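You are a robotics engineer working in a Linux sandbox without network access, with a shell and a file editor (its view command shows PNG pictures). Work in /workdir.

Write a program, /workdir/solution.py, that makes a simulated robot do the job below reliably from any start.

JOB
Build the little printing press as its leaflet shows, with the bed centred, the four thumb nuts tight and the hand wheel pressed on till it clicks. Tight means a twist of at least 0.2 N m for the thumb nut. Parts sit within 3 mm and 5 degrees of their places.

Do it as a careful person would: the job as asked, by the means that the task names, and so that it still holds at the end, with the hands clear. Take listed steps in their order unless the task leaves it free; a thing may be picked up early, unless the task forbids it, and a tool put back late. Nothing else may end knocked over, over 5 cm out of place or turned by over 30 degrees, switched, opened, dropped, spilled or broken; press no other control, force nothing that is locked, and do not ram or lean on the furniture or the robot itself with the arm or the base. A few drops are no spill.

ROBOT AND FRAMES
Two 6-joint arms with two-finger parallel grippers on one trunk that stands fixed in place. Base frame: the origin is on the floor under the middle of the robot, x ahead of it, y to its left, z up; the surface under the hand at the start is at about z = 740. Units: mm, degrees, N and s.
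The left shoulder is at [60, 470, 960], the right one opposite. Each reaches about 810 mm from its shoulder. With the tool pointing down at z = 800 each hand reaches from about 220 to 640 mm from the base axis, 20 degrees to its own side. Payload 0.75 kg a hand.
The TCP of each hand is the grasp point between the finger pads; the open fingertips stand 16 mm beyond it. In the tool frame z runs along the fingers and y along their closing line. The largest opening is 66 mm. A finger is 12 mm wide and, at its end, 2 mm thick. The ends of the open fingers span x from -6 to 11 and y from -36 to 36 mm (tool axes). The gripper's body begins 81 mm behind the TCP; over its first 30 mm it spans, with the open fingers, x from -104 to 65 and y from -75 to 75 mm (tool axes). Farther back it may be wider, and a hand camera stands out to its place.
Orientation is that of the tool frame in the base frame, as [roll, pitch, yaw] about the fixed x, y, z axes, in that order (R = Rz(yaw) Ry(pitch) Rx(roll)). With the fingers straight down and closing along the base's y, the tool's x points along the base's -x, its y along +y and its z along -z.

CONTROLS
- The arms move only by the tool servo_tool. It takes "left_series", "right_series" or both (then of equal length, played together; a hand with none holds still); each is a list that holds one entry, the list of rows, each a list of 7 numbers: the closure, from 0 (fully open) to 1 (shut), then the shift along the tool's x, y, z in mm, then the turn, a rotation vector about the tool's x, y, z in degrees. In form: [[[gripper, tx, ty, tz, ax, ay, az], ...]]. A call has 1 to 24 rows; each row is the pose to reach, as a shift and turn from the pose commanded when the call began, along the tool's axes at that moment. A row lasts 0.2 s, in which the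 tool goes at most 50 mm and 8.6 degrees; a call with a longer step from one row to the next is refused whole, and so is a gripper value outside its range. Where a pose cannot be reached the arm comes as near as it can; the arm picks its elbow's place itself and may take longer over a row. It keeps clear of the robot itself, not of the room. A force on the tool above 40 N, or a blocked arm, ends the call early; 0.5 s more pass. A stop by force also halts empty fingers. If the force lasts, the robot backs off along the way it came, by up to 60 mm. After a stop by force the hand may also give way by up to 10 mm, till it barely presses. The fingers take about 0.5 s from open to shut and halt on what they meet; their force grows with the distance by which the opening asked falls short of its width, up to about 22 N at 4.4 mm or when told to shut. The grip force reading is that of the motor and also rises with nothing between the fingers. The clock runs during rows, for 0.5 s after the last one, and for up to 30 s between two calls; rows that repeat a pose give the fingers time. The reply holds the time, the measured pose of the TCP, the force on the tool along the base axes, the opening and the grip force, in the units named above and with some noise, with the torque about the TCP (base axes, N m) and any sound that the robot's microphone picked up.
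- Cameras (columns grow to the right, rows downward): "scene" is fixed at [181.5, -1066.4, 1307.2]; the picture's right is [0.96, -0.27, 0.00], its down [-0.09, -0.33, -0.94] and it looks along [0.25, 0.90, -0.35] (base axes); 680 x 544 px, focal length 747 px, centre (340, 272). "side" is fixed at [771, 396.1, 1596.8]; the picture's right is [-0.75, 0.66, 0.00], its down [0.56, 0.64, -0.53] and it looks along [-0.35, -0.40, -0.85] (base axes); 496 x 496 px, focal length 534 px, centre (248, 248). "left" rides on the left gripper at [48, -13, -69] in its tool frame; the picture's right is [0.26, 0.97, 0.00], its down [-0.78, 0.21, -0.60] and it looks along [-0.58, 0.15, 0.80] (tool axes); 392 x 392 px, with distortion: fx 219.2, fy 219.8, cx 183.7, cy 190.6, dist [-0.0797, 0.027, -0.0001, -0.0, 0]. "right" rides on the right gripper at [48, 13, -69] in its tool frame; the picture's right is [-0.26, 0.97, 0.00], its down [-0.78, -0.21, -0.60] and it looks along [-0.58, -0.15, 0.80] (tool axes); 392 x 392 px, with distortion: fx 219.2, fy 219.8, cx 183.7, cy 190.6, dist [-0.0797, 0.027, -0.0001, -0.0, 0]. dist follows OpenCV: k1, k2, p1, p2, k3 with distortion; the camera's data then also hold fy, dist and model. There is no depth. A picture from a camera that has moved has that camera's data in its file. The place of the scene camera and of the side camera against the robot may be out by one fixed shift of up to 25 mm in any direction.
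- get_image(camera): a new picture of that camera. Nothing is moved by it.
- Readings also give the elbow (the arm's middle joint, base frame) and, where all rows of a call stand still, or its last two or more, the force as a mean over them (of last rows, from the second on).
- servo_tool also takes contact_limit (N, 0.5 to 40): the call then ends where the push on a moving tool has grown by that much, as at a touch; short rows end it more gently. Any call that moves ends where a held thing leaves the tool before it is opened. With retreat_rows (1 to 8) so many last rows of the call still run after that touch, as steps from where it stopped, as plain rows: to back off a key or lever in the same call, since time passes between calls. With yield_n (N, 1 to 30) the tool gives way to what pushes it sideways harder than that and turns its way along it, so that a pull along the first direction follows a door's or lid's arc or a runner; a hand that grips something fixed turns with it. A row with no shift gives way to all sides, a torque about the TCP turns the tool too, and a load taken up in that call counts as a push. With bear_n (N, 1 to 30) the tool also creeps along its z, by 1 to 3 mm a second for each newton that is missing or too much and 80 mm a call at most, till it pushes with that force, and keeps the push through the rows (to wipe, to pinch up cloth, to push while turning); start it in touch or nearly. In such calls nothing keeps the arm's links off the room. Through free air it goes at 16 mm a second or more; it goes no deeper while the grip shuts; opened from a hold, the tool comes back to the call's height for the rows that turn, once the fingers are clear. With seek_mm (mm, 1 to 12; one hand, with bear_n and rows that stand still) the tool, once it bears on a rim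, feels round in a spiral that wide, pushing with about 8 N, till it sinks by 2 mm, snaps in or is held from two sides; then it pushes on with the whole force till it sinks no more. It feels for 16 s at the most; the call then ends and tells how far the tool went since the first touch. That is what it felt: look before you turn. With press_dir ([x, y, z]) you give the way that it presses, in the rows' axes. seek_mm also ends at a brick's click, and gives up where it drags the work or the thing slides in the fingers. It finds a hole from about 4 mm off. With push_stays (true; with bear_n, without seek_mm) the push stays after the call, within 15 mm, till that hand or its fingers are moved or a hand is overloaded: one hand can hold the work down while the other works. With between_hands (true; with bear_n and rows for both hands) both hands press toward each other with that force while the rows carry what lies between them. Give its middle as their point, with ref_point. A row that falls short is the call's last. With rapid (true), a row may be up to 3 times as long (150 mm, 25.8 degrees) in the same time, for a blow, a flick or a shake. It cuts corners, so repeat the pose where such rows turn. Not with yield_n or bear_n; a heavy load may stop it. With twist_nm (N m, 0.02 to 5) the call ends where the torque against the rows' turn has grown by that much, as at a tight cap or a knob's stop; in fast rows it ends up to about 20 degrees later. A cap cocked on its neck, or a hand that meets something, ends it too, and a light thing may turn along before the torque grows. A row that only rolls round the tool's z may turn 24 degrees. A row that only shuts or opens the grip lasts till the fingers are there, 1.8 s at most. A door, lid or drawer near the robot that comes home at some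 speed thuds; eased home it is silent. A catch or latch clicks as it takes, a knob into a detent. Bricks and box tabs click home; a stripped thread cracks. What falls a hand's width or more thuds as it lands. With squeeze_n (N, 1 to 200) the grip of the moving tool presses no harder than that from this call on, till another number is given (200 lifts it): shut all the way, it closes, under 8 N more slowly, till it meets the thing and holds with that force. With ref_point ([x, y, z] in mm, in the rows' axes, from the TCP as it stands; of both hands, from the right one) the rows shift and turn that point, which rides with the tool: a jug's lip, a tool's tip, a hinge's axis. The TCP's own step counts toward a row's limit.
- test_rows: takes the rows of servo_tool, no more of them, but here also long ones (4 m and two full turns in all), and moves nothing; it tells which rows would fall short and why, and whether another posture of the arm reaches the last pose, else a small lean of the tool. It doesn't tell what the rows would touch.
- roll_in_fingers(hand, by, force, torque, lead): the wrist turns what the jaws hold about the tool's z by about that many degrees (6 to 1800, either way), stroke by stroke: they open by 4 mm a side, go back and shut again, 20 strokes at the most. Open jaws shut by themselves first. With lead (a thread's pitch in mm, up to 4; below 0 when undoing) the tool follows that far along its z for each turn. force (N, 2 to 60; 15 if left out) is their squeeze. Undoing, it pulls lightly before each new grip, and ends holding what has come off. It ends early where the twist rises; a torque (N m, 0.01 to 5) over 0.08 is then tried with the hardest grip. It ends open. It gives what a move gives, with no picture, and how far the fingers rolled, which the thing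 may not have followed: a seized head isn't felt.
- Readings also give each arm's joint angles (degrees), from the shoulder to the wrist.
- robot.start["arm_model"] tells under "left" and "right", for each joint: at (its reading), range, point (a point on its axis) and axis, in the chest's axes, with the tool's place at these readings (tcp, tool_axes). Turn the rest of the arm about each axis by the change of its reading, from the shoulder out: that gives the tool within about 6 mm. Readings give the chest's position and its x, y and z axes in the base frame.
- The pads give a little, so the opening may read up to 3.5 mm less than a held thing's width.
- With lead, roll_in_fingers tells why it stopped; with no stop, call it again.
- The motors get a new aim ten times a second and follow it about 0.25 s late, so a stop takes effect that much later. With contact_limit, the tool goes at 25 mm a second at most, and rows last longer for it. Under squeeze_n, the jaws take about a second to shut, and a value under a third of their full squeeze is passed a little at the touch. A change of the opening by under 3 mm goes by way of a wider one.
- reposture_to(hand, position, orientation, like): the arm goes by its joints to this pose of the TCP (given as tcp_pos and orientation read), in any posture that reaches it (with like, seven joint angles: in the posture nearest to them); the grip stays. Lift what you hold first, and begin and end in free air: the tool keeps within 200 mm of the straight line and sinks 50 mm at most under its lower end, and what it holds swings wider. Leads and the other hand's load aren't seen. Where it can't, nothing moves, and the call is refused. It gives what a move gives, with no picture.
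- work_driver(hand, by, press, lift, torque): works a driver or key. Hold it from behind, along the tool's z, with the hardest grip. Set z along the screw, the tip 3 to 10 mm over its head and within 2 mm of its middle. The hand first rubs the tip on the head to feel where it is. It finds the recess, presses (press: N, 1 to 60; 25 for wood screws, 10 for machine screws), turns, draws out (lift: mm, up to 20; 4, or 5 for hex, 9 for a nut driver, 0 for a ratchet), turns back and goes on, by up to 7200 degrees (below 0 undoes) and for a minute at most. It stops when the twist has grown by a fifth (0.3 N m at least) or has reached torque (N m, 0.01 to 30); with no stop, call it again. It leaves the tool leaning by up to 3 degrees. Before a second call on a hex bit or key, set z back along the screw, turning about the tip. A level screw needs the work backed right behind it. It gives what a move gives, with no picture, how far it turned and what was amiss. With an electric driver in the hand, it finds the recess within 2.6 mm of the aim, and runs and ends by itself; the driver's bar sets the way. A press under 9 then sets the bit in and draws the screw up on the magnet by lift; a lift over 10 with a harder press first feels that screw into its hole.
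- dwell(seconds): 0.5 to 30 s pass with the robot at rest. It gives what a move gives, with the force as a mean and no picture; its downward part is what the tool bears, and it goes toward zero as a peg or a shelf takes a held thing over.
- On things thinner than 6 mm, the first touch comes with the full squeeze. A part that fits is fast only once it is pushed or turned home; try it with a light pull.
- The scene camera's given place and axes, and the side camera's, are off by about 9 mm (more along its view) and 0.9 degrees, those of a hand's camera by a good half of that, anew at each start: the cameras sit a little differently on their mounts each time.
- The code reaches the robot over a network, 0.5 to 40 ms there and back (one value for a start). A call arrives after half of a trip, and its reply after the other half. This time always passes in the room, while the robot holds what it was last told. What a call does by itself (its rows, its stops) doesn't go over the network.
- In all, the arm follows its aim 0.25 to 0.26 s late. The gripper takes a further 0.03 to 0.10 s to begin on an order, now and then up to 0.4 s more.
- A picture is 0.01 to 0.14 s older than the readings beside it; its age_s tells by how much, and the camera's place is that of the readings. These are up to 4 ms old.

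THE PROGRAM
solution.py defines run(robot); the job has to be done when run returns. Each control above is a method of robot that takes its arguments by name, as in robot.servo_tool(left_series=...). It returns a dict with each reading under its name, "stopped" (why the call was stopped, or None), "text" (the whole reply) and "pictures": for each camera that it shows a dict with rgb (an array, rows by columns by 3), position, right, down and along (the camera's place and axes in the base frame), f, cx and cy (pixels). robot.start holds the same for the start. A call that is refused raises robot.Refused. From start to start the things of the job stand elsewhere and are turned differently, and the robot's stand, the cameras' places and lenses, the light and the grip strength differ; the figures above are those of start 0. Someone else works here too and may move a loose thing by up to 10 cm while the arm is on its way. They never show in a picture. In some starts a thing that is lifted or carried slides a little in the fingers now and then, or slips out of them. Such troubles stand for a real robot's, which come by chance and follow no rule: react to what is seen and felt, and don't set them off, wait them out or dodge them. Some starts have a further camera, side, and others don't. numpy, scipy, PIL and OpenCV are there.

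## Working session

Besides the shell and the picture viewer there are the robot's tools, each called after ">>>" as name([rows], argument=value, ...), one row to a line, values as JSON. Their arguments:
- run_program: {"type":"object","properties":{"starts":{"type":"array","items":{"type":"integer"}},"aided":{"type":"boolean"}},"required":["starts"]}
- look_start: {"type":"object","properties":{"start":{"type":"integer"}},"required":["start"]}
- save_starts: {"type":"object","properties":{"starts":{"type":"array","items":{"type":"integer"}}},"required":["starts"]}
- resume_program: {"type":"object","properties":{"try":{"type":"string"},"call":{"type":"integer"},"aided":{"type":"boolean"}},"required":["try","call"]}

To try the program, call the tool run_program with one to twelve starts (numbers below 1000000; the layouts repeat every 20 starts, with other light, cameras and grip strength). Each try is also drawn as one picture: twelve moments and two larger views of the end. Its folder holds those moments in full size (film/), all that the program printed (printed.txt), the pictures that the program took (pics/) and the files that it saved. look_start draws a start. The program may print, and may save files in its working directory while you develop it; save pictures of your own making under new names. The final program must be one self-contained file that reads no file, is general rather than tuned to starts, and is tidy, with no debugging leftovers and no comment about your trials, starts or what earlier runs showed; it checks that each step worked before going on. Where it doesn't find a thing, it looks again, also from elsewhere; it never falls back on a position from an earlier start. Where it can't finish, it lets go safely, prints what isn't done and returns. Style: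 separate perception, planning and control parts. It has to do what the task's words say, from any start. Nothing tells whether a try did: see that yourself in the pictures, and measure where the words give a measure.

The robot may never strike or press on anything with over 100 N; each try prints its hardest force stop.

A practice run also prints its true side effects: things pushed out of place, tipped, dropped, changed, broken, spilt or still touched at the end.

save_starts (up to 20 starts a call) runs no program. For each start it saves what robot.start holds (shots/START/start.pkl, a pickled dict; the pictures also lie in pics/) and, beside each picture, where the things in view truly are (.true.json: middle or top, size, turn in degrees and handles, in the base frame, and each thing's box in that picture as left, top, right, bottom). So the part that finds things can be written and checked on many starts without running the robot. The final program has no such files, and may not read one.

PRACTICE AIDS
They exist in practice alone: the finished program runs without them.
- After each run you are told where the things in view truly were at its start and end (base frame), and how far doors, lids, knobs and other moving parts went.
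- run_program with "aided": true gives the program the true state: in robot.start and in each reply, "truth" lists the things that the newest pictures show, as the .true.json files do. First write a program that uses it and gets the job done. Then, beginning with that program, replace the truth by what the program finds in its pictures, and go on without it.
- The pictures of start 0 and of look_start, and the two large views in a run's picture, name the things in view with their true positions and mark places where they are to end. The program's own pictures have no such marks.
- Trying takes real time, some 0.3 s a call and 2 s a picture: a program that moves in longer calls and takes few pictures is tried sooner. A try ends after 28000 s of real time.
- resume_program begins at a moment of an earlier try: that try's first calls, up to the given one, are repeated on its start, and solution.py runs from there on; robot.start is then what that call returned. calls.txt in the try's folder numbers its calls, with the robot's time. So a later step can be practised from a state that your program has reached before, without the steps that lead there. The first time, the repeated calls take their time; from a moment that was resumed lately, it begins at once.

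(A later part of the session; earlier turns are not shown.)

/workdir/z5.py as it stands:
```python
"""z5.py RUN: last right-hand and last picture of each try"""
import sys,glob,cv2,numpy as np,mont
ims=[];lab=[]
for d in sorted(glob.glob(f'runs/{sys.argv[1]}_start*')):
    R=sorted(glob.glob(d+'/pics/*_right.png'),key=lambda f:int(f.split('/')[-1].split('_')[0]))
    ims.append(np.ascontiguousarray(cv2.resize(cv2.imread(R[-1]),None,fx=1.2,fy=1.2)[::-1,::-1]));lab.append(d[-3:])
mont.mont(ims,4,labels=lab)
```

View /workdir/v/a.png

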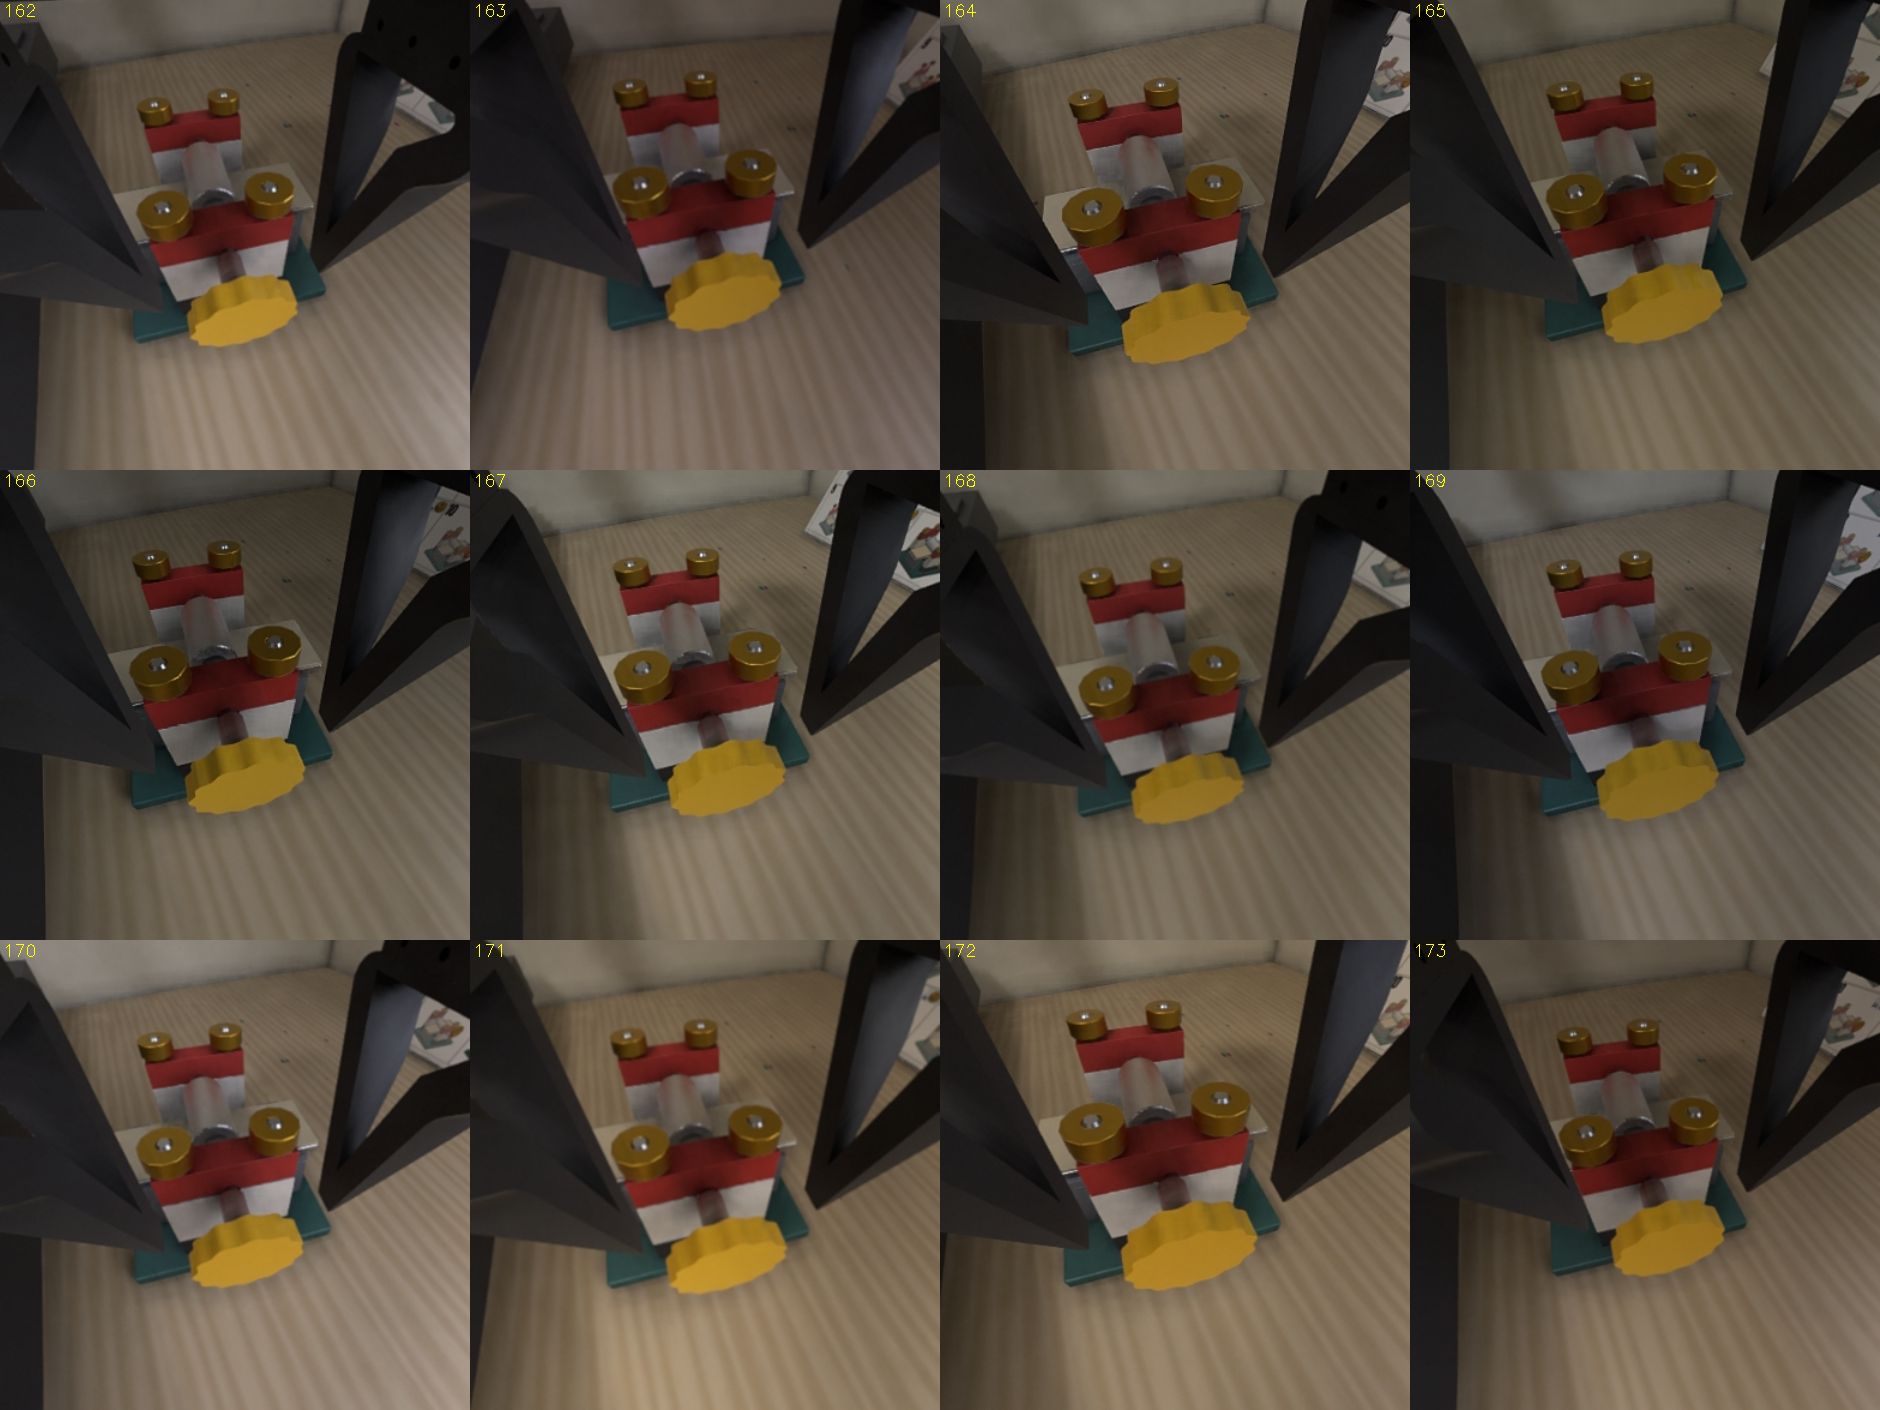

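>>> run_program(starts=[174,175,176,177,178,179,180,181,182,183,184,185])

```text
start 174: the program ran to its end; ended at 1250 s after 941 calls; force stops 0; side effects: none; picture: runs/033_start174/film.png
truly, at the start (base frame, mm): press base middle [549.0, 64.0, 801.0], turned -82.0 degrees; black saddle block middle [399.0, 119.0, 752.0], turned -90.0 degrees; white spacer block middle [426.0, 261.0, 762.0], turned -84.0 degrees; red clamp block middle [449.0, 196.0, 751.0], turned -86.0 degrees; bed rest middle [472.0, 394.0, 763.0], turned 8.0 degrees; black saddle block middle [460.0, -71.0, 752.0], turned -78.0 degrees; white spacer block middle [348.0, -37.0, 762.0], turned -120.0 degrees; red clamp block middle [442.0, -221.0, 751.0], turned -99.0 degrees; bed rest middle [448.0, -142.0, 763.0], turned -10.0 degrees; black roller middle [614.0, -150.0, 762.0], turned 180.0 degrees; silver roller middle [678.0, -171.0, 762.0], turned 180.0 degrees; press bed middle [655.0, 263.0, 746.0], turned -5.0 degrees; thumb nut middle [562.0, 200.0, 747.0], turned 98.0 degrees; thumb nut middle [570.0, 270.0, 747.0], turned 108.0 degrees; thumb nut middle [534.0, -91.0, 747.0], turned 99.0 degrees; thumb nut middle [532.0, -183.0, 747.0], turned 65.0 degrees
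truly, at the end (base frame, mm): press base middle [319.0, 3.0, 801.0], turned -104.0 degrees; black saddle block middle [334.0, 61.0, 767.0], turned -104.0 degrees; white spacer block middle [334.0, 61.0, 801.0], turned -104.0 degrees; red clamp block middle [334.0, 61.0, 835.0], turned -104.0 degrees; bed rest middle [375.0, -11.0, 778.0], turned 76.0 degrees; black saddle block middle [305.0, -56.0, 767.0], turned -104.0 degrees; white spacer block middle [306.0, -56.0, 801.0], turned -104.0 degrees; red clamp block middle [306.0, -55.0, 835.0], turned -104.0 degrees; bed rest middle [263.0, 16.0, 778.0], turned 76.0 degrees; black roller middle [319.0, 3.0, 779.0], turned -14.0 degrees; silver roller middle [315.0, -17.0, 824.0], turned 166.0 degrees; press bed middle [319.0, 2.0, 801.0], turned 76.0 degrees; thumb nut middle [306.0, 68.0, 853.0], turned 55.0 degrees; thumb nut middle [361.0, 54.0, 853.0], turned 61.0 degrees; thumb nut middle [278.0, -49.0, 853.0], turned 115.0 degrees; thumb nut middle [332.0, -62.0, 853.0], turned 28.0 degrees
Trying again at 159 s, because a part slipped out of the fingers.
The press is built. The nuts took 0.36, 0.37, 0.52, 0.41 N m.

start 175: the program ran to its end; ended at 1176 s after 878 calls; force stops 0; side effects: none; picture: runs/033_start175/film.png
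truly, at the start (base frame, mm): press base middle [544.0, 56.0, 801.0], turned -80.0 degrees; black saddle block middle [386.0, 80.0, 752.0], turned -91.0 degrees; white spacer block middle [326.0, 152.0, 762.0], turned -58.0 degrees; red clamp block middle [388.0, 242.0, 751.0], turned -113.0 degrees; bed rest middle [466.0, 376.0, 763.0], turned -16.0 degrees; black saddle block middle [391.0, -14.0, 752.0], turned -118.0 degrees; white spacer block middle [430.0, -129.0, 762.0], turned -99.0 degrees; red clamp block middle [451.0, -220.0, 751.0], turned -111.0 degrees; bed rest middle [394.0, -291.0, 763.0], turned -16.0 degrees; black roller middle [614.0, -150.0, 762.0], turned -180.0 degrees; silver roller middle [678.0, -170.0, 762.0], turned 180.0 degrees; press bed middle [657.0, 248.0, 746.0], turned -8.0 degrees; thumb nut middle [532.0, 188.0, 747.0], turned 87.0 degrees; thumb nut middle [491.0, 238.0, 747.0], turned 120.0 degrees; thumb nut middle [528.0, -68.0, 747.0], turned 79.0 degrees; thumb nut middle [559.0, -182.0, 747.0], turned 78.0 degrees
truly, at the end (base frame, mm): press base middle [318.0, 5.0, 801.0], turned -99.0 degrees; black saddle block middle [327.0, 65.0, 767.0], turned -99.0 degrees; white spacer block middle [327.0, 65.0, 801.0], turned -100.0 degrees; red clamp block middle [327.0, 64.0, 835.0], turned -100.0 degrees; bed rest middle [375.0, -4.0, 778.0], turned 81.0 degrees; black saddle block middle [308.0, -54.0, 767.0], turned -99.0 degrees; white spacer block middle [308.0, -54.0, 801.0], turned -99.0 degrees; red clamp block middle [308.0, -54.0, 835.0], turned -99.0 degrees; bed rest middle [261.0, 15.0, 778.0], turned 81.0 degrees; black roller middle [318.0, 5.0, 779.0], turned -9.0 degrees; silver roller middle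 [314.0, -14.0, 824.0], turned 170.0 degrees; press bed middle [319.0, 6.0, 801.0], turned 81.0 degrees; thumb nut middle [355.0, 60.0, 853.0], turned 40.0 degrees; thumb nut middle [300.0, 69.0, 853.0], turned 53.0 degrees; thumb nut middle [335.0, -59.0, 853.0], turned 75.0 degrees; thumb nut middle [280.0, -50.0, 853.0], turned 60.0 degrees
The press is built. The nuts took 0.40, 0.36, 0.36, 0.44 N m.

start 176: the program ran to its end; ended at 1247 s after 887 calls; force stops 0; side effects: none; picture: runs/033_start176/film.png
truly, at the start (base frame, mm): press base middle [533.0, 50.0, 801.0], turned -77.0 degrees; black saddle block middle [355.0, 100.0, 752.0], turned -60.0 degrees; white spacer block middle [328.0, 185.0, 762.0], turned -55.0 degrees; red clamp block middle [419.0, 312.0, 751.0], turned -69.0 degrees; bed rest middle [442.0, 244.0, 763.0], turned 36.0 degrees; black saddle block middle [438.0, -130.0, 752.0], turned -66.0 degrees; white spacer block middle [345.0, -31.0, 762.0], turned -86.0 degrees; red clamp block middle [414.0, -210.0, 751.0], turned -103.0 degrees; bed rest middle [478.0, -312.0, 763.0], turned 10.0 degrees; black roller middle [614.0, -150.0, 762.0], turned 180.0 degrees; silver roller middle [678.0, -171.0, 762.0], turned 180.0 degrees; press bed middle [621.0, 259.0, 746.0], turned 1.0 degrees; thumb nut middle [533.0, 177.0, 747.0], turned 81.0 degrees; thumb nut middle [554.0, 244.0, 747.0], turned 71.0 degrees; thumb nut middle [535.0, -87.0, 747.0], turned 95.0 degrees; thumb nut middle [555.0, -157.0, 747.0], turned 99.0 degrees
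truly, at the end (base frame, mm): press base middle [322.0, 7.0, 801.0], turned -105.0 degrees; black saddle block middle [337.0, 65.0, 767.0], turned -105.0 degrees; white spacer block middle [337.0, 65.0, 801.0], turned -105.0 degrees; red clamp block middle [338.0, 64.0, 835.0], turned -105.0 degrees; bed rest middle [379.0, -8.0, 778.0], turned 75.0 degrees; black saddle block middle [307.0, -51.0, 767.0], turned -105.0 degrees; white spacer block middle [308.0, -52.0, 801.0], turned -104.0 degrees; red clamp block middle [308.0, -51.0, 835.0], turned -105.0 degrees; bed rest middle [266.0, 21.0, 778.0], turned 75.0 degrees; black roller middle [322.0, 8.0, 779.0], turned -14.0 degrees; silver roller middle [317.0, -13.0, 824.0], turned 165.0 degrees; press bed middle [322.0, 6.0, 801.0], turned 75.0 degrees; thumb nut middle [310.0, 72.0, 853.0], turned 30.0 degrees; thumb nut middle [364.0, 58.0, 853.0], turned 24.0 degrees; thumb nut middle [280.0, -45.0, 853.0], turned 102.0 degrees; thumb nut middle [334.0, -59.0, 853.0], turned 106.0 degrees
Trying again at 482 s, because the clamp does not sit at its place.
Trying again at 489 s, because the clamp is not where it was.
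Trying again at 1014 s, because the fingers slid off the nut.
The press is built. The nuts took 0.40, 0.39, 0.40, 0.40 N m.

start 177: the program ran to its end; ended at 1282 s after 929 calls; force stops 0; side effects: none; picture: runs/033_start177/film.png
truly, at the start (base frame, mm): press base middle [498.0, 52.0, 801.0], turned -78.0 degrees; black saddle block middle [437.0, 174.0, 752.0], turned -91.0 degrees; white spacer block middle [332.0, 166.0, 762.0], turned -94.0 degrees; red clamp block middle [509.0, 345.0, 751.0], turned -64.0 degrees; bed rest middle [357.0, 293.0, 763.0], turned 19.0 degrees; black saddle block middle [457.0, -80.0, 752.0], turned -85.0 degrees; white spacer block middle [476.0, -140.0, 762.0], turned -105.0 degrees; red clamp block middle [387.0, -204.0, 751.0], turned -62.0 degrees; bed rest middle [390.0, -266.0, 763.0], turned 5.0 degrees; black roller middle [614.0, -150.0, 762.0], turned 180.0 degrees; silver roller middle [678.0, -171.0, 762.0], turned 180.0 degrees; press bed middle [653.0, 286.0, 746.0], turned -5.0 degrees; thumb nut middle [485.0, 228.0, 747.0], turned 64.0 degrees; thumb nut middle [633.0, 157.0, 747.0], turned 90.0 degrees; thumb nut middle [531.0, -77.0, 747.0], turned 84.0 degrees; thumb nut middle [553.0, -146.0, 747.0], turned 81.0 degrees
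truly, at the end (base frame, mm): press base middle [321.0, 10.0, 801.0], turned -100.0 degrees; black saddle block middle [331.0, 70.0, 767.0], turned -100.0 degrees; white spacer block middle [331.0, 69.0, 801.0], turned -100.0 degrees; red clamp block middle [332.0, 69.0, 835.0], turned 80.0 degrees; bed rest middle [378.0, 0.0, 778.0], turned 80.0 degrees; black saddle block middle [311.0, -48.0, 767.0], turned -100.0 degrees; white spacer block middle [311.0, -49.0, 801.0], turned -100.0 degrees; red clamp block middle [311.0, -48.0, 835.0], turned -100.0 degrees; bed rest middle [264.0, 20.0, 778.0], turned 80.0 degrees; black roller middle [321.0, 11.0, 779.0], turned -10.0 degrees; silver roller middle [318.0, -9.0, 824.0], turned 170.0 degrees; press bed middle [321.0, 10.0, 801.0], turned 80.0 degrees; thumb nut middle [359.0, 64.0, 853.0], turned 11.0 degrees; thumb nut middle [304.0, 74.0, 853.0], turned -115.0 degrees; thumb nut middle [282.0, -44.0, 853.0], turned 90.0 degrees; thumb nut middle [338.0, -54.0, 853.0], turned 46.0 degrees
Trying again at 375 s, because a part slipped out of the fingers.
Trying again at 906 s, because the nut is not where it was.
The press is built. The nuts took 0.37, 0.33, 0.36, 0.35 N m.

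start 178: the program ran to its end; ended at 1163 s after 824 calls; force stops 0; side effects: none; picture: runs/033_start178/film.png
truly, at the start (base frame, mm): press base middle [567.0, 50.0, 801.0], turned -74.0 degrees; black saddle block middle [400.0, 191.0, 752.0], turned -105.0 degrees; white spacer block middle [330.0, 114.0, 762.0], turned -129.0 degrees; red clamp block middle [387.0, 319.0, 751.0], turned -105.0 degrees; bed rest middle [483.0, 356.0, 763.0], turned -25.0 degrees; black saddle block middle [382.0, -38.0, 752.0], turned -104.0 degrees; white spacer block middle [403.0, -147.0, 762.0], turned -115.0 degrees; red clamp block middle [458.0, -240.0, 751.0], turned -101.0 degrees; bed rest middle [494.0, -297.0, 763.0], turned 11.0 degrees; black roller middle [614.0, -150.0, 762.0], turned 180.0 degrees; silver roller middle [678.0, -171.0, 762.0], turned 180.0 degrees; press bed middle [633.0, 276.0, 746.0], turned 8.0 degrees; thumb nut middle [532.0, 178.0, 747.0], turned 91.0 degrees; thumb nut middle [466.0, 256.0, 747.0], turned 114.0 degrees; thumb nut middle [559.0, -94.0, 747.0], turned 93.0 degrees; thumb nut middle [495.0, -136.0, 747.0], turned 89.0 degrees
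truly, at the end (base frame, mm): press base middle [330.0, 11.0, 801.0], turned -99.0 degrees; black saddle block middle [340.0, 71.0, 767.0], turned -100.0 degrees; white spacer block middle [340.0, 70.0, 801.0], turned -99.0 degrees; red clamp block middle [339.0, 70.0, 835.0], turned -99.0 degrees; bed rest middle [388.0, 2.0, 778.0], turned 81.0 degrees; black saddle block middle [321.0, -48.0, 767.0], turned -99.0 degrees; white spacer block middle [321.0, -48.0, 801.0], turned -100.0 degrees; red clamp block middle [321.0, -48.0, 835.0], turned -99.0 degrees; bed rest middle [273.0, 20.0, 778.0], turned 81.0 degrees; black roller middle [330.0, 10.0, 779.0], turned -9.0 degrees; silver roller middle [327.0, -9.0, 824.0], turned 171.0 degrees; press bed middle [330.0, 11.0, 801.0], turned 81.0 degrees; thumb nut middle [312.0, 75.0, 853.0], turned 61.0 degrees; thumb nut middle [368.0, 66.0, 853.0], turned 69.0 degrees; thumb nut middle [293.0, -44.0, 853.0], turned -48.0 degrees; thumb nut middle [348.0, -53.0, 853.0], turned 81.0 degrees
The press is built. The nuts took 0.41, 0.43, 0.43, 0.41 N m.

start 179: the program ran to its end; ended at 1234 s after 922 calls; force stops 0; side effects: none; picture: runs/033_start179/film.png
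truly, at the start (base frame, mm): press base middle [574.0, 48.0, 801.0], turned -82.0 degrees; black saddle block middle [398.0, 205.0, 752.0], turned -114.0 degrees; white spacer block middle [381.0, 130.0, 762.0], turned -102.0 degrees; red clamp block middle [497.0, 318.0, 751.0], turned -66.0 degrees; bed rest middle [344.0, 289.0, 763.0], turned -11.0 degrees; black saddle block middle [454.0, -91.0, 752.0], turned -78.0 degrees; white spacer block middle [355.0, -76.0, 762.0], turned -111.0 degrees; red clamp block middle [436.0, -154.0, 751.0], turned -94.0 degrees; bed rest middle [522.0, -309.0, 763.0], turned 8.0 degrees; black roller middle [614.0, -150.0, 762.0], turned 180.0 degrees; silver roller middle [678.0, -171.0, 762.0], turned 180.0 degrees; press bed middle [643.0, 252.0, 746.0], turned -17.0 degrees; thumb nut middle [431.0, 77.0, 747.0], turned 93.0 degrees; thumb nut middle [482.0, 236.0, 747.0], turned 111.0 degrees; thumb nut middle [540.0, -93.0, 747.0], turned 96.0 degrees; thumb nut middle [561.0, -160.0, 747.0], turned 97.0 degrees
truly, at the end (base frame, mm): press base middle [322.0, 11.0, 801.0], turned -100.0 degrees; black saddle block middle [333.0, 70.0, 767.0], turned -101.0 degrees; white spacer block middle [333.0, 69.0, 801.0], turned -101.0 degrees; red clamp block middle [334.0, 69.0, 835.0], turned -101.0 degrees; bed rest middle [379.0, 0.0, 778.0], turned 80.0 degrees; black saddle block middle [312.0, -48.0, 767.0], turned -100.0 degrees; white spacer block middle [312.0, -49.0, 801.0], turned -101.0 degrees; red clamp block middle [312.0, -48.0, 835.0], turned -101.0 degrees; bed rest middle [266.0, 21.0, 778.0], turned 80.0 degrees; black roller middle [322.0, 10.0, 779.0], turned -10.0 degrees; silver roller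 middle [319.0, -9.0, 824.0], turned 169.0 degrees; press bed middle [322.0, 10.0, 801.0], turned 80.0 degrees; thumb nut middle [361.0, 65.0, 853.0], turned 74.0 degrees; thumb nut middle [306.0, 75.0, 853.0], turned 73.0 degrees; thumb nut middle [284.0, -43.0, 853.0], turned 94.0 degrees; thumb nut middle [339.0, -54.0, 853.0], turned 90.0 degrees
The press is built. The nuts took 0.51, 0.47, 0.40, 0.46 N m.

start 180: the program ran to its end; ended at 1297 s after 964 calls; force stops 0; side effects: none; picture: runs/033_start180/film.png
truly, at the start (base frame, mm): press base middle [568.0, 43.0, 801.0], turned -83.0 degrees; black saddle block middle [352.0, 134.0, 752.0], turned -99.0 degrees; white spacer block middle [348.0, 201.0, 762.0], turned -64.0 degrees; red clamp block middle [459.0, 213.0, 751.0], turned -86.0 degrees; bed rest middle [361.0, 319.0, 763.0], turned -7.0 degrees; black saddle block middle [398.0, -75.0, 752.0], turned -55.0 degrees; white spacer block middle [422.0, -149.0, 762.0], turned -91.0 degrees; red clamp block middle [464.0, -225.0, 751.0], turned -85.0 degrees; bed rest middle [527.0, -287.0, 763.0], turned -30.0 degrees; black roller middle [614.0, -150.0, 762.0], turned -180.0 degrees; silver roller middle [678.0, -170.0, 762.0], turned 180.0 degrees; press bed middle [628.0, 251.0, 746.0], turned -16.0 degrees; thumb nut middle [435.0, 73.0, 747.0], turned 68.0 degrees; thumb nut middle [533.0, 273.0, 747.0], turned 91.0 degrees; thumb nut middle [561.0, -79.0, 747.0], turned 84.0 degrees; thumb nut middle [556.0, -130.0, 747.0], turned 108.0 degrees
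truly, at the end (base frame, mm): press base middle [333.0, 17.0, 801.0], turned -100.0 degrees; black saddle block middle [343.0, 77.0, 767.0], turned -101.0 degrees; white spacer block middle [344.0, 76.0, 801.0], turned -100.0 degrees; red clamp block middle [344.0, 76.0, 835.0], turned -100.0 degrees; bed rest middle [390.0, 7.0, 778.0], turned 80.0 degrees; black saddle block middle [323.0, -42.0, 767.0], turned -100.0 degrees; white spacer block middle [323.0, -41.0, 801.0], turned -100.0 degrees; red clamp block middle [323.0, -42.0, 835.0], turned -100.0 degrees; bed rest middle [276.0, 28.0, 778.0], turned 80.0 degrees; black roller middle [333.0, 17.0, 779.0], turned -10.0 degrees; silver roller middle [330.0, -3.0, 824.0], turned 170.0 degrees; press bed middle [335.0, 18.0, 801.0], turned 80.0 degrees; thumb nut middle [371.0, 71.0, 853.0], turned 34.0 degrees; thumb nut middle [316.0, 81.0, 853.0], turned 43.0 degrees; thumb nut middle [350.0, -47.0, 853.0], turned -118.0 degrees; thumb nut middle [295.0, -37.0, 853.0], turned 103.0 degrees
The press is built. The nuts took 0.39, 0.48, 0.42, 0.41 N m.

start 181: the program ran to its end; ended at 1409 s after 1023 calls; force stops 0; side effects: none; picture: runs/033_start181/film.png
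truly, at the start (base frame, mm): press base middle [563.0, 63.0, 801.0], turned -91.0 degrees; black saddle block middle [353.0, 65.0, 752.0], turned -72.0 degrees; white spacer block middle [408.0, 132.0, 762.0], turned -85.0 degrees; red clamp block middle [505.0, 323.0, 751.0], turned -95.0 degrees; bed rest middle [418.0, 233.0, 763.0], turned -6.0 degrees; black saddle block middle [367.0, -62.0, 752.0], turned -89.0 degrees; white spacer block middle [469.0, -133.0, 762.0], turned -105.0 degrees; red clamp block middle [387.0, -202.0, 751.0], turned -106.0 degrees; bed rest middle [481.0, -316.0, 763.0], turned -26.0 degrees; black roller middle [614.0, -150.0, 762.0], turned 180.0 degrees; silver roller middle [678.0, -171.0, 762.0], turned 180.0 degrees; press bed middle [630.0, 266.0, 746.0], turned 7.0 degrees; thumb nut middle [534.0, 192.0, 747.0], turned 95.0 degrees; thumb nut middle [552.0, 265.0, 747.0], turned 70.0 degrees; thumb nut middle [554.0, -60.0, 747.0], turned 105.0 degrees; thumb nut middle [553.0, -186.0, 747.0], turned 99.0 degrees
truly, at the end (base frame, mm): press base middle [331.0, 18.0, 801.0], turned -100.0 degrees; black saddle block middle [343.0, 78.0, 767.0], turned -100.0 degrees; white spacer block middle [342.0, 77.0, 801.0], turned -101.0 degrees; red clamp block middle [342.0, 77.0, 835.0], turned 79.0 degrees; bed rest middle [388.0, 8.0, 778.0], turned 80.0 degrees; black saddle block middle [321.0, -41.0, 767.0], turned -100.0 degrees; white spacer block middle [320.0, -41.0, 801.0], turned -101.0 degrees; red clamp block middle [320.0, -41.0, 835.0], turned -101.0 degrees; bed rest middle [274.0, 29.0, 778.0], turned 80.0 degrees; black roller middle [331.0, 18.0, 779.0], turned -10.0 degrees; silver roller middle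 [327.0, -1.0, 824.0], turned 169.0 degrees; press bed middle [332.0, 17.0, 801.0], turned 80.0 degrees; thumb nut middle [314.0, 82.0, 853.0], turned 164.0 degrees; thumb nut middle [369.0, 72.0, 853.0], turned 24.0 degrees; thumb nut middle [348.0, -46.0, 853.0], turned -101.0 degrees; thumb nut middle [293.0, -36.0, 853.0], turned 70.0 degrees
Trying again at 541 s, because a part slipped out of the fingers.
Trying again at 842 s, because a part slipped out of the fingers.
The press is built. The nuts took 0.42, 0.41, 0.42, 0.36 N m.

start 182: the program ran to its end; ended at 1302 s after 971 calls; force stops 0; side effects: none; picture: runs/033_start182/film.png
truly, at the start (base frame, mm): press base middle [560.0, 57.0, 801.0], turned -82.0 degrees; black saddle block middle [445.0, 231.0, 752.0], turned -84.0 degrees; white spacer block middle [410.0, 116.0, 762.0], turned -102.0 degrees; red clamp block middle [477.0, 339.0, 751.0], turned -119.0 degrees; bed rest middle [368.0, 354.0, 763.0], turned 17.0 degrees; black saddle block middle [358.0, 55.0, 752.0], turned -74.0 degrees; white spacer block middle [447.0, -156.0, 762.0], turned -96.0 degrees; red clamp block middle [447.0, -99.0, 751.0], turned -103.0 degrees; bed rest middle [515.0, -274.0, 763.0], turned -21.0 degrees; black roller middle [614.0, -150.0, 762.0], turned 180.0 degrees; silver roller middle [678.0, -171.0, 762.0], turned 180.0 degrees; press bed middle [658.0, 262.0, 746.0], turned -4.0 degrees; thumb nut middle [567.0, 191.0, 747.0], turned 126.0 degrees; thumb nut middle [584.0, 266.0, 747.0], turned 58.0 degrees; thumb nut middle [434.0, 30.0, 747.0], turned 68.0 degrees; thumb nut middle [553.0, -104.0, 747.0], turned 94.0 degrees
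truly, at the end (base frame, mm): press base middle [328.0, 15.0, 801.0], turned -100.0 degrees; black saddle block middle [339.0, 74.0, 767.0], turned -100.0 degrees; white spacer block middle [339.0, 74.0, 801.0], turned -100.0 degrees; red clamp block middle [339.0, 74.0, 835.0], turned -100.0 degrees; bed rest middle [386.0, 4.0, 778.0], turned 80.0 degrees; black saddle block middle [318.0, -44.0, 767.0], turned -100.0 degrees; white spacer block middle [318.0, -44.0, 801.0], turned -100.0 degrees; red clamp block middle [318.0, -44.0, 835.0], turned -100.0 degrees; bed rest middle [271.0, 25.0, 778.0], turned 80.0 degrees; black roller middle [329.0, 15.0, 779.0], turned -10.0 degrees; silver roller middle [325.0, -4.0, 824.0], turned 169.0 degrees; press bed middle [328.0, 14.0, 801.0], turned 80.0 degrees; thumb nut middle [366.0, 69.0, 853.0], turned 97.0 degrees; thumb nut middle [311.0, 79.0, 853.0], turned 0.0 degrees; thumb nut middle [345.0, -49.0, 853.0], turned -131.0 degrees; thumb nut middle [290.0, -40.0, 853.0], turned 111.0 degrees
The press is built. The nuts took 0.44, 0.41, 0.40, 0.40 N m.

start 183: the program ran to its end; ended at 1178 s after 876 calls; force stops 1, the hardest at 40 N; side effects: none; picture: runs/033_start183/film.png
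truly, at the start (base frame, mm): press base middle [554.0, 59.0, 801.0], turned -79.0 degrees; black saddle block middle [379.0, 181.0, 752.0], turned -81.0 degrees; white spacer block middle [424.0, 236.0, 762.0], turned -92.0 degrees; red clamp block middle [376.0, 316.0, 751.0], turned -93.0 degrees; bed rest middle [403.0, 384.0, 763.0], turned -39.0 degrees; black saddle block middle [376.0, -53.0, 752.0], turned -73.0 degrees; white spacer block middle [436.0, -154.0, 762.0], turned -74.0 degrees; red clamp block middle [452.0, -209.0, 751.0], turned -93.0 degrees; bed rest middle [538.0, -304.0, 763.0], turned -19.0 degrees; black roller middle [614.0, -150.0, 762.0], turned -180.0 degrees; silver roller middle [678.0, -170.0, 762.0], turned 180.0 degrees; press bed middle [643.0, 282.0, 746.0], turned -15.0 degrees; thumb nut middle [556.0, 198.0, 747.0], turned 61.0 degrees; thumb nut middle [531.0, 247.0, 747.0], turned 99.0 degrees; thumb nut middle [564.0, -66.0, 747.0], turned 87.0 degrees; thumb nut middle [528.0, -157.0, 747.0], turned 88.0 degrees
truly, at the end (base frame, mm): press base middle [325.0, 19.0, 801.0], turned -96.0 degrees; black saddle block middle [332.0, 78.0, 767.0], turned -96.0 degrees; white spacer block middle [331.0, 78.0, 801.0], turned -96.0 degrees; red clamp block middle [332.0, 79.0, 835.0], turned -96.0 degrees; bed rest middle [382.0, 13.0, 778.0], turned 84.0 degrees; black saddle block middle [319.0, -42.0, 767.0], turned -96.0 degrees; white spacer block middle [319.0, -41.0, 801.0], turned -96.0 degrees; red clamp block middle [319.0, -41.0, 835.0], turned -96.0 degrees; bed rest middle [267.0, 25.0, 778.0], turned 84.0 degrees; black roller middle [326.0, 19.0, 779.0], turned -6.0 degrees; silver roller middle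 [323.0, -1.0, 824.0], turned 174.0 degrees; press bed middle [326.0, 19.0, 801.0], turned -96.0 degrees; thumb nut middle [304.0, 81.0, 853.0], turned 31.0 degrees; thumb nut middle [359.0, 75.0, 853.0], turned 71.0 degrees; thumb nut middle [291.0, -38.0, 853.0], turned -61.0 degrees; thumb nut middle [346.0, -44.0, 853.0], turned 100.0 degrees
Trying again at 404 s, because the nut is no longer where it was.
The press is built. The nuts took 0.37, 0.37, 0.43, 0.45 N m.

start 184: the program ran to its end; ended at 1279 s after 936 calls; force stops 0; side effects: none; picture: runs/033_start184/film.png
truly, at the start (base frame, mm): press base middle [541.0, 38.0, 801.0], turned -95.0 degrees; black saddle block middle [462.0, 208.0, 752.0], turned -100.0 degrees; white spacer block middle [357.0, 148.0, 762.0], turned -54.0 degrees; red clamp block middle [406.0, 294.0, 751.0], turned -89.0 degrees; bed rest middle [479.0, 250.0, 763.0], turned 0.0 degrees; black saddle block middle [387.0, -13.0, 752.0], turned -117.0 degrees; white spacer block middle [354.0, -133.0, 762.0], turned -74.0 degrees; red clamp block middle [415.0, -198.0, 751.0], turned -109.0 degrees; bed rest middle [503.0, -304.0, 763.0], turned -26.0 degrees; black roller middle [614.0, -150.0, 762.0], turned 180.0 degrees; silver roller middle [678.0, -171.0, 762.0], turned 180.0 degrees; press bed middle [645.0, 226.0, 746.0], turned 12.0 degrees; thumb nut middle [561.0, 178.0, 747.0], turned 89.0 degrees; thumb nut middle [557.0, 291.0, 747.0], turned 110.0 degrees; thumb nut middle [484.0, -127.0, 747.0], turned 85.0 degrees; thumb nut middle [556.0, -95.0, 747.0], turned 60.0 degrees
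truly, at the end (base frame, mm): press base middle [315.0, 9.0, 801.0], turned -100.0 degrees; black saddle block middle [326.0, 68.0, 767.0], turned -100.0 degrees; white spacer block middle [326.0, 68.0, 801.0], turned -100.0 degrees; red clamp block middle [326.0, 68.0, 835.0], turned -100.0 degrees; bed rest middle [372.0, -1.0, 778.0], turned 80.0 degrees; black saddle block middle [305.0, -50.0, 767.0], turned -100.0 degrees; white spacer block middle [305.0, -50.0, 801.0], turned -100.0 degrees; red clamp block middle [305.0, -50.0, 835.0], turned -100.0 degrees; bed rest middle [258.0, 19.0, 778.0], turned 80.0 degrees; black roller middle [316.0, 9.0, 779.0], turned 170.0 degrees; silver roller middle [312.0, -11.0, 824.0], turned 170.0 degrees; press bed middle [316.0, 8.0, 801.0], turned 80.0 degrees; thumb nut middle [353.0, 63.0, 853.0], turned 36.0 degrees; thumb nut middle [298.0, 73.0, 853.0], turned 57.0 degrees; thumb nut middle [332.0, -55.0, 853.0], turned 72.0 degrees; thumb nut middle [277.0, -45.0, 853.0], turned -86.0 degrees
Trying again at 612 s, because the clamp is not where it was.
Trying again at 622 s, because the clamp is not where it was.
The press is built. The nuts took 0.42, 0.49, 0.41, 0.40 N m.

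start 185: the program ran to its end; ended at 1107 s after 819 calls; force stops 0; side effects: none; picture: runs/033_start185/film.png
truly, at the start (base frame, mm): press base middle [552.0, 51.0, 801.0], turned -75.0 degrees; black saddle block middle [375.0, 70.0, 752.0], turned -88.0 degrees; white spacer block middle [440.0, 254.0, 762.0], turned -82.0 degrees; red clamp block middle [459.0, 309.0, 751.0], turned -84.0 degrees; bed rest middle [426.0, 368.0, 763.0], turned 16.0 degrees; black saddle block middle [397.0, -78.0, 752.0], turned -89.0 degrees; white spacer block middle [391.0, -142.0, 762.0], turned -100.0 degrees; red clamp block middle [434.0, -240.0, 751.0], turned -89.0 degrees; bed rest middle [582.0, -308.0, 763.0], turned -27.0 degrees; black roller middle [614.0, -150.0, 762.0], turned 180.0 degrees; silver roller middle [678.0, -171.0, 762.0], turned 180.0 degrees; press bed middle [614.0, 315.0, 746.0], turned -3.0 degrees; thumb nut middle [536.0, 180.0, 747.0], turned 91.0 degrees; thumb nut middle [543.0, 253.0, 747.0], turned 103.0 degrees; thumb nut middle [545.0, -79.0, 747.0], turned 77.0 degrees; thumb nut middle [485.0, -153.0, 747.0], turned 102.0 degrees
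truly, at the end (base frame, mm): press base middle [327.0, 16.0, 801.0], turned -100.0 degrees; black saddle block middle [337.0, 74.0, 767.0], turned -99.0 degrees; white spacer block middle [337.0, 75.0, 801.0], turned -99.0 degrees; red clamp block middle [337.0, 75.0, 835.0], turned -100.0 degrees; bed rest middle [384.0, 6.0, 778.0], turned 80.0 degrees; black saddle block middle [318.0, -43.0, 767.0], turned -99.0 degrees; white spacer block middle [318.0, -44.0, 801.0], turned -99.0 degrees; red clamp block middle [318.0, -43.0, 835.0], turned -99.0 degrees; bed rest middle [270.0, 25.0, 778.0], turned 81.0 degrees; black roller middle [327.0, 15.0, 779.0], turned -9.0 degrees; silver roller middle [324.0, -4.0, 824.0], turned 170.0 degrees; press bed middle [327.0, 15.0, 801.0], turned 81.0 degrees; thumb nut middle [309.0, 79.0, 853.0], turned 49.0 degrees; thumb nut middle [365.0, 70.0, 853.0], turned 59.0 degrees; thumb nut middle [290.0, -39.0, 853.0], turned 85.0 degrees; thumb nut middle [345.0, -48.0, 853.0], turned 103.0 degrees
The press is built. The nuts took 0.41, 0.47, 0.48, 0.40 N m.
```

```bash
cd /workdir && cmp solution.py sol_032.py && echo same && OMP_NUM_THREADS=1 timeout 200 python z5.py 033 && ls runs/033_start183 && grep -n -i "force\b.*above\|stopped\|40 N" runs/033_start183/calls.txt | head -20; cat pj.py | head -40
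```

```text
same
calls.txt
film
film.png
pics
printed.txt
solution.py
"""pj.py RUNDIR [t0 t1]: tool places at each picture of a tidy run"""
import sys,glob,json,numpy as np
d=sys.argv[1];t0,t1=(float(sys.argv[2]),float(sys.argv[3])) if len(sys.argv)>2 else (0,1e9)
clock={int(l.split()[0]):float(l.split()[1]) for l in open(d+'/calls.txt')}
out=[]
for f in sorted(glob.glob(d+'/pics/*.json'),key=lambda f:int(f.split('/')[-1].split('_')[0])):
    n=int(f.split('/')[-1].split('_')[0]);h=f.split('_')[-1][0]
    if not n: continue
    j=json.load(open(f));s=1 if h=='l' else -1
    C=np.array([j['right'],j['down'],j['along']]).T;M=np.array([[.26*s,.97,0],[-.78,.21*s,-.6],[-.58,.15*s,.8]]).T
    p=j['position']-C@M.T@[48,-13*s,-69]
    if t0<=clock.get(n,0)<=t1: out.append(f"{n}{h}@{clock.get(n,0):.0f}({p[0]:.0f},{p[1]:.0f},{p[2]:.0f})")
print(' '.join(out))
```

View /workdir/v/a.png

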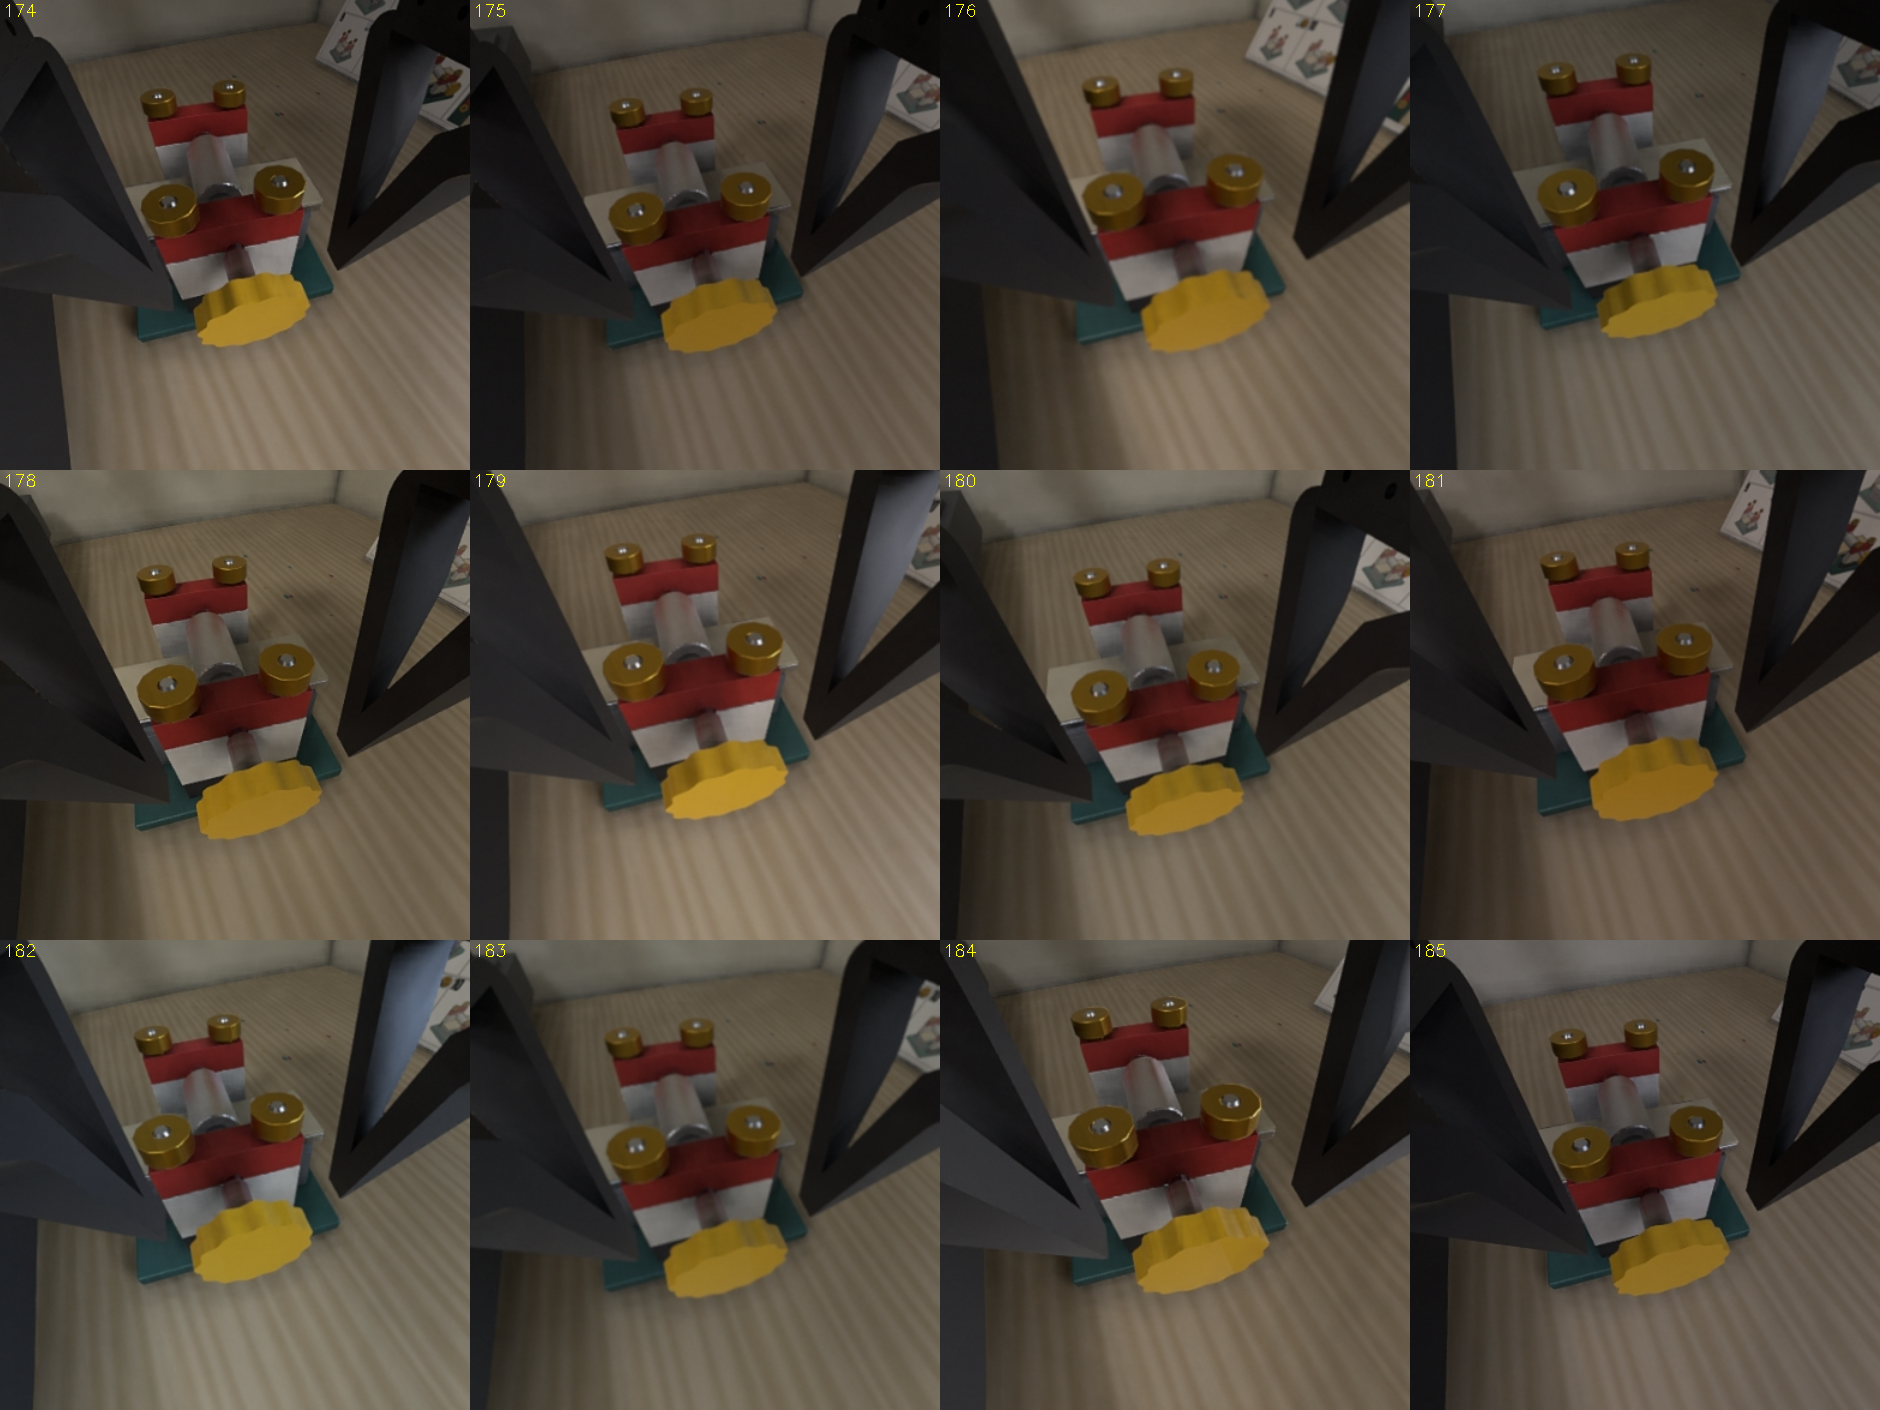

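```bash
cd /workdir && head -5 runs/033_start183/calls.txt; awk '{print $3}' runs/033_start183/calls.txt | sort | uniq -c; echo; python pj.py runs/033_start183 300 460; echo; python pj.py runs/033_start176 440 530; echo; cat pv.py; grep -n -i "open(\|pickle\|truth\|imwrite\|\.save\|np.load\|start [0-9]\|trial\|earlier run\|debug" solution.py; sed -n 1,40p solution.py
```

```text
1 2.6 s servo_tool
2 4.7 s servo_tool
3 4.7 s get_image
4 8.0 s servo_tool
5 8.0 s get_image
    876 s

234l@303(407,380,820) 237l@305(384,14,924) 240l@308(387,13,823) 248l@318(383,14,836) 252r@323(541,-309,836) 254r@324(543,-308,812) 260r@330(543,-307,815) 263r@333(273,25,925) 266r@335(270,27,818) 277r@353(272,25,836) 280l@356(426,235,844) 283l@359(428,235,817) 289l@364(429,235,821) 291l@366(336,76,930) 293l@367(339,73,920) 309l@389(338,76,865) 312r@394(440,-156,842) 314r@396(441,-156,814) 321r@404(439,-157,820) 323r@405(324,-45,931) 325r@409(323,-46,920) 340r@428(327,-46,864) 343l@431(556,195,811) 345l@434(558,194,790) 349l@441(557,195,792) 352l@443(278,232,796) 357l@448(270,239,807) 359l@449(526,248,817) 361l@451(530,247,789) 365l@456(445,256,853) 367l@460(413,259,857)

329l@442(324,23,829) 339l@453(321,22,849) 341l@454(313,39,889) 344r@458(643,-166,812) 346r@459(657,-163,792) 351r@464(666,-166,791) 353r@468(321,-11,914) 355r@469(321,-9,855) 367r@489(317,-6,876) 370l@492(421,317,817) 372l@494(423,316,796) 378l@517(423,316,805) 380l@520(337,77,910) 382l@522(341,74,904)

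"""pv.py RUNDIR cols fx n n n: pictures of a tidy run"""
import sys,glob,cv2,mont
ims=[mont.up(cv2.imread(glob.glob(f'{sys.argv[1]}/pics/{int(n):03d}_*.png')[0])[...,::-1]) for n in sys.argv[4:]]
mont.mont(ims,int(sys.argv[2]),fx=float(sys.argv[3]),labels=sys.argv[4:])
1002:        camera, shape, trials = self.camera(hand), SHAPES["base"], []
1012:            trials.append((sums.max(), pose(axes @ (*(4 * cell - 900), TABLE), axes)))
1013:        score, frame = max(trials, key=lambda trial: trial[0])
1072:        shape, draw, trials = SHAPES[kind], view.random.normal, []
1089:            trials.append(attempt(inverse(camera) @ pose(place, axes), size / 5 + 3, 4))
1091:            trials.sort(key=lambda trial: -trial[0])
1092:            trials = [max((attempt(pose(seen[:3, 3] * draw(1, 0.08 * spread), seen[:3, :3] @ rot(draw(size=3) * 8 * spread)),
1093:                                   4 * spread, blur) for _ in range(12)), key=lambda trial: trial[0])
1094:                      for _, seen in trials[:count]]
1095:        return [seen for _, seen in trials]
1099:        shape, trials = SHAPES[kind], []
1114:            trials.append((scores.max(), seen @ pose(shifts[scores.argmax()])))
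1115:        return max(trials, key=lambda trial: trial[0])
"""Builds the little printing press with two arms and their hand cameras.

The file has four parts: geometry and the kit's drawings, perception (a filter that fits the drawings to
the pictures and calibrates the arms as it goes), planning (reach, clearance, free places) and control
(moves, grasps and the leaflet's steps). Lengths are in mm, angles in degrees, poses are 4 x 4 matrices.
"""
import collections
import functools
import itertools
import re

import cv2
import numpy as np
from scipy.spatial import ConvexHull
from scipy.spatial.transform import Rotation

HANDS = ("left", "right")
TABLE = 740.0
RAD = np.pi / 180
AXES = np.eye(3)
X, Y, Z = AXES


class Trouble(Exception):
    """A step did not work out."""


class Missing(Trouble):
    """A part is nowhere to be seen."""


SETBACKS = (Trouble, ValueError, IndexError, cv2.error)     # a reckoning that breaks down counts as a failed try too


# ======================================================================================================
# Geometry
# ======================================================================================================

def rot(vector):
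    return cv2.Rodrigues(np.asarray(vector, float) * RAD)[0]
```

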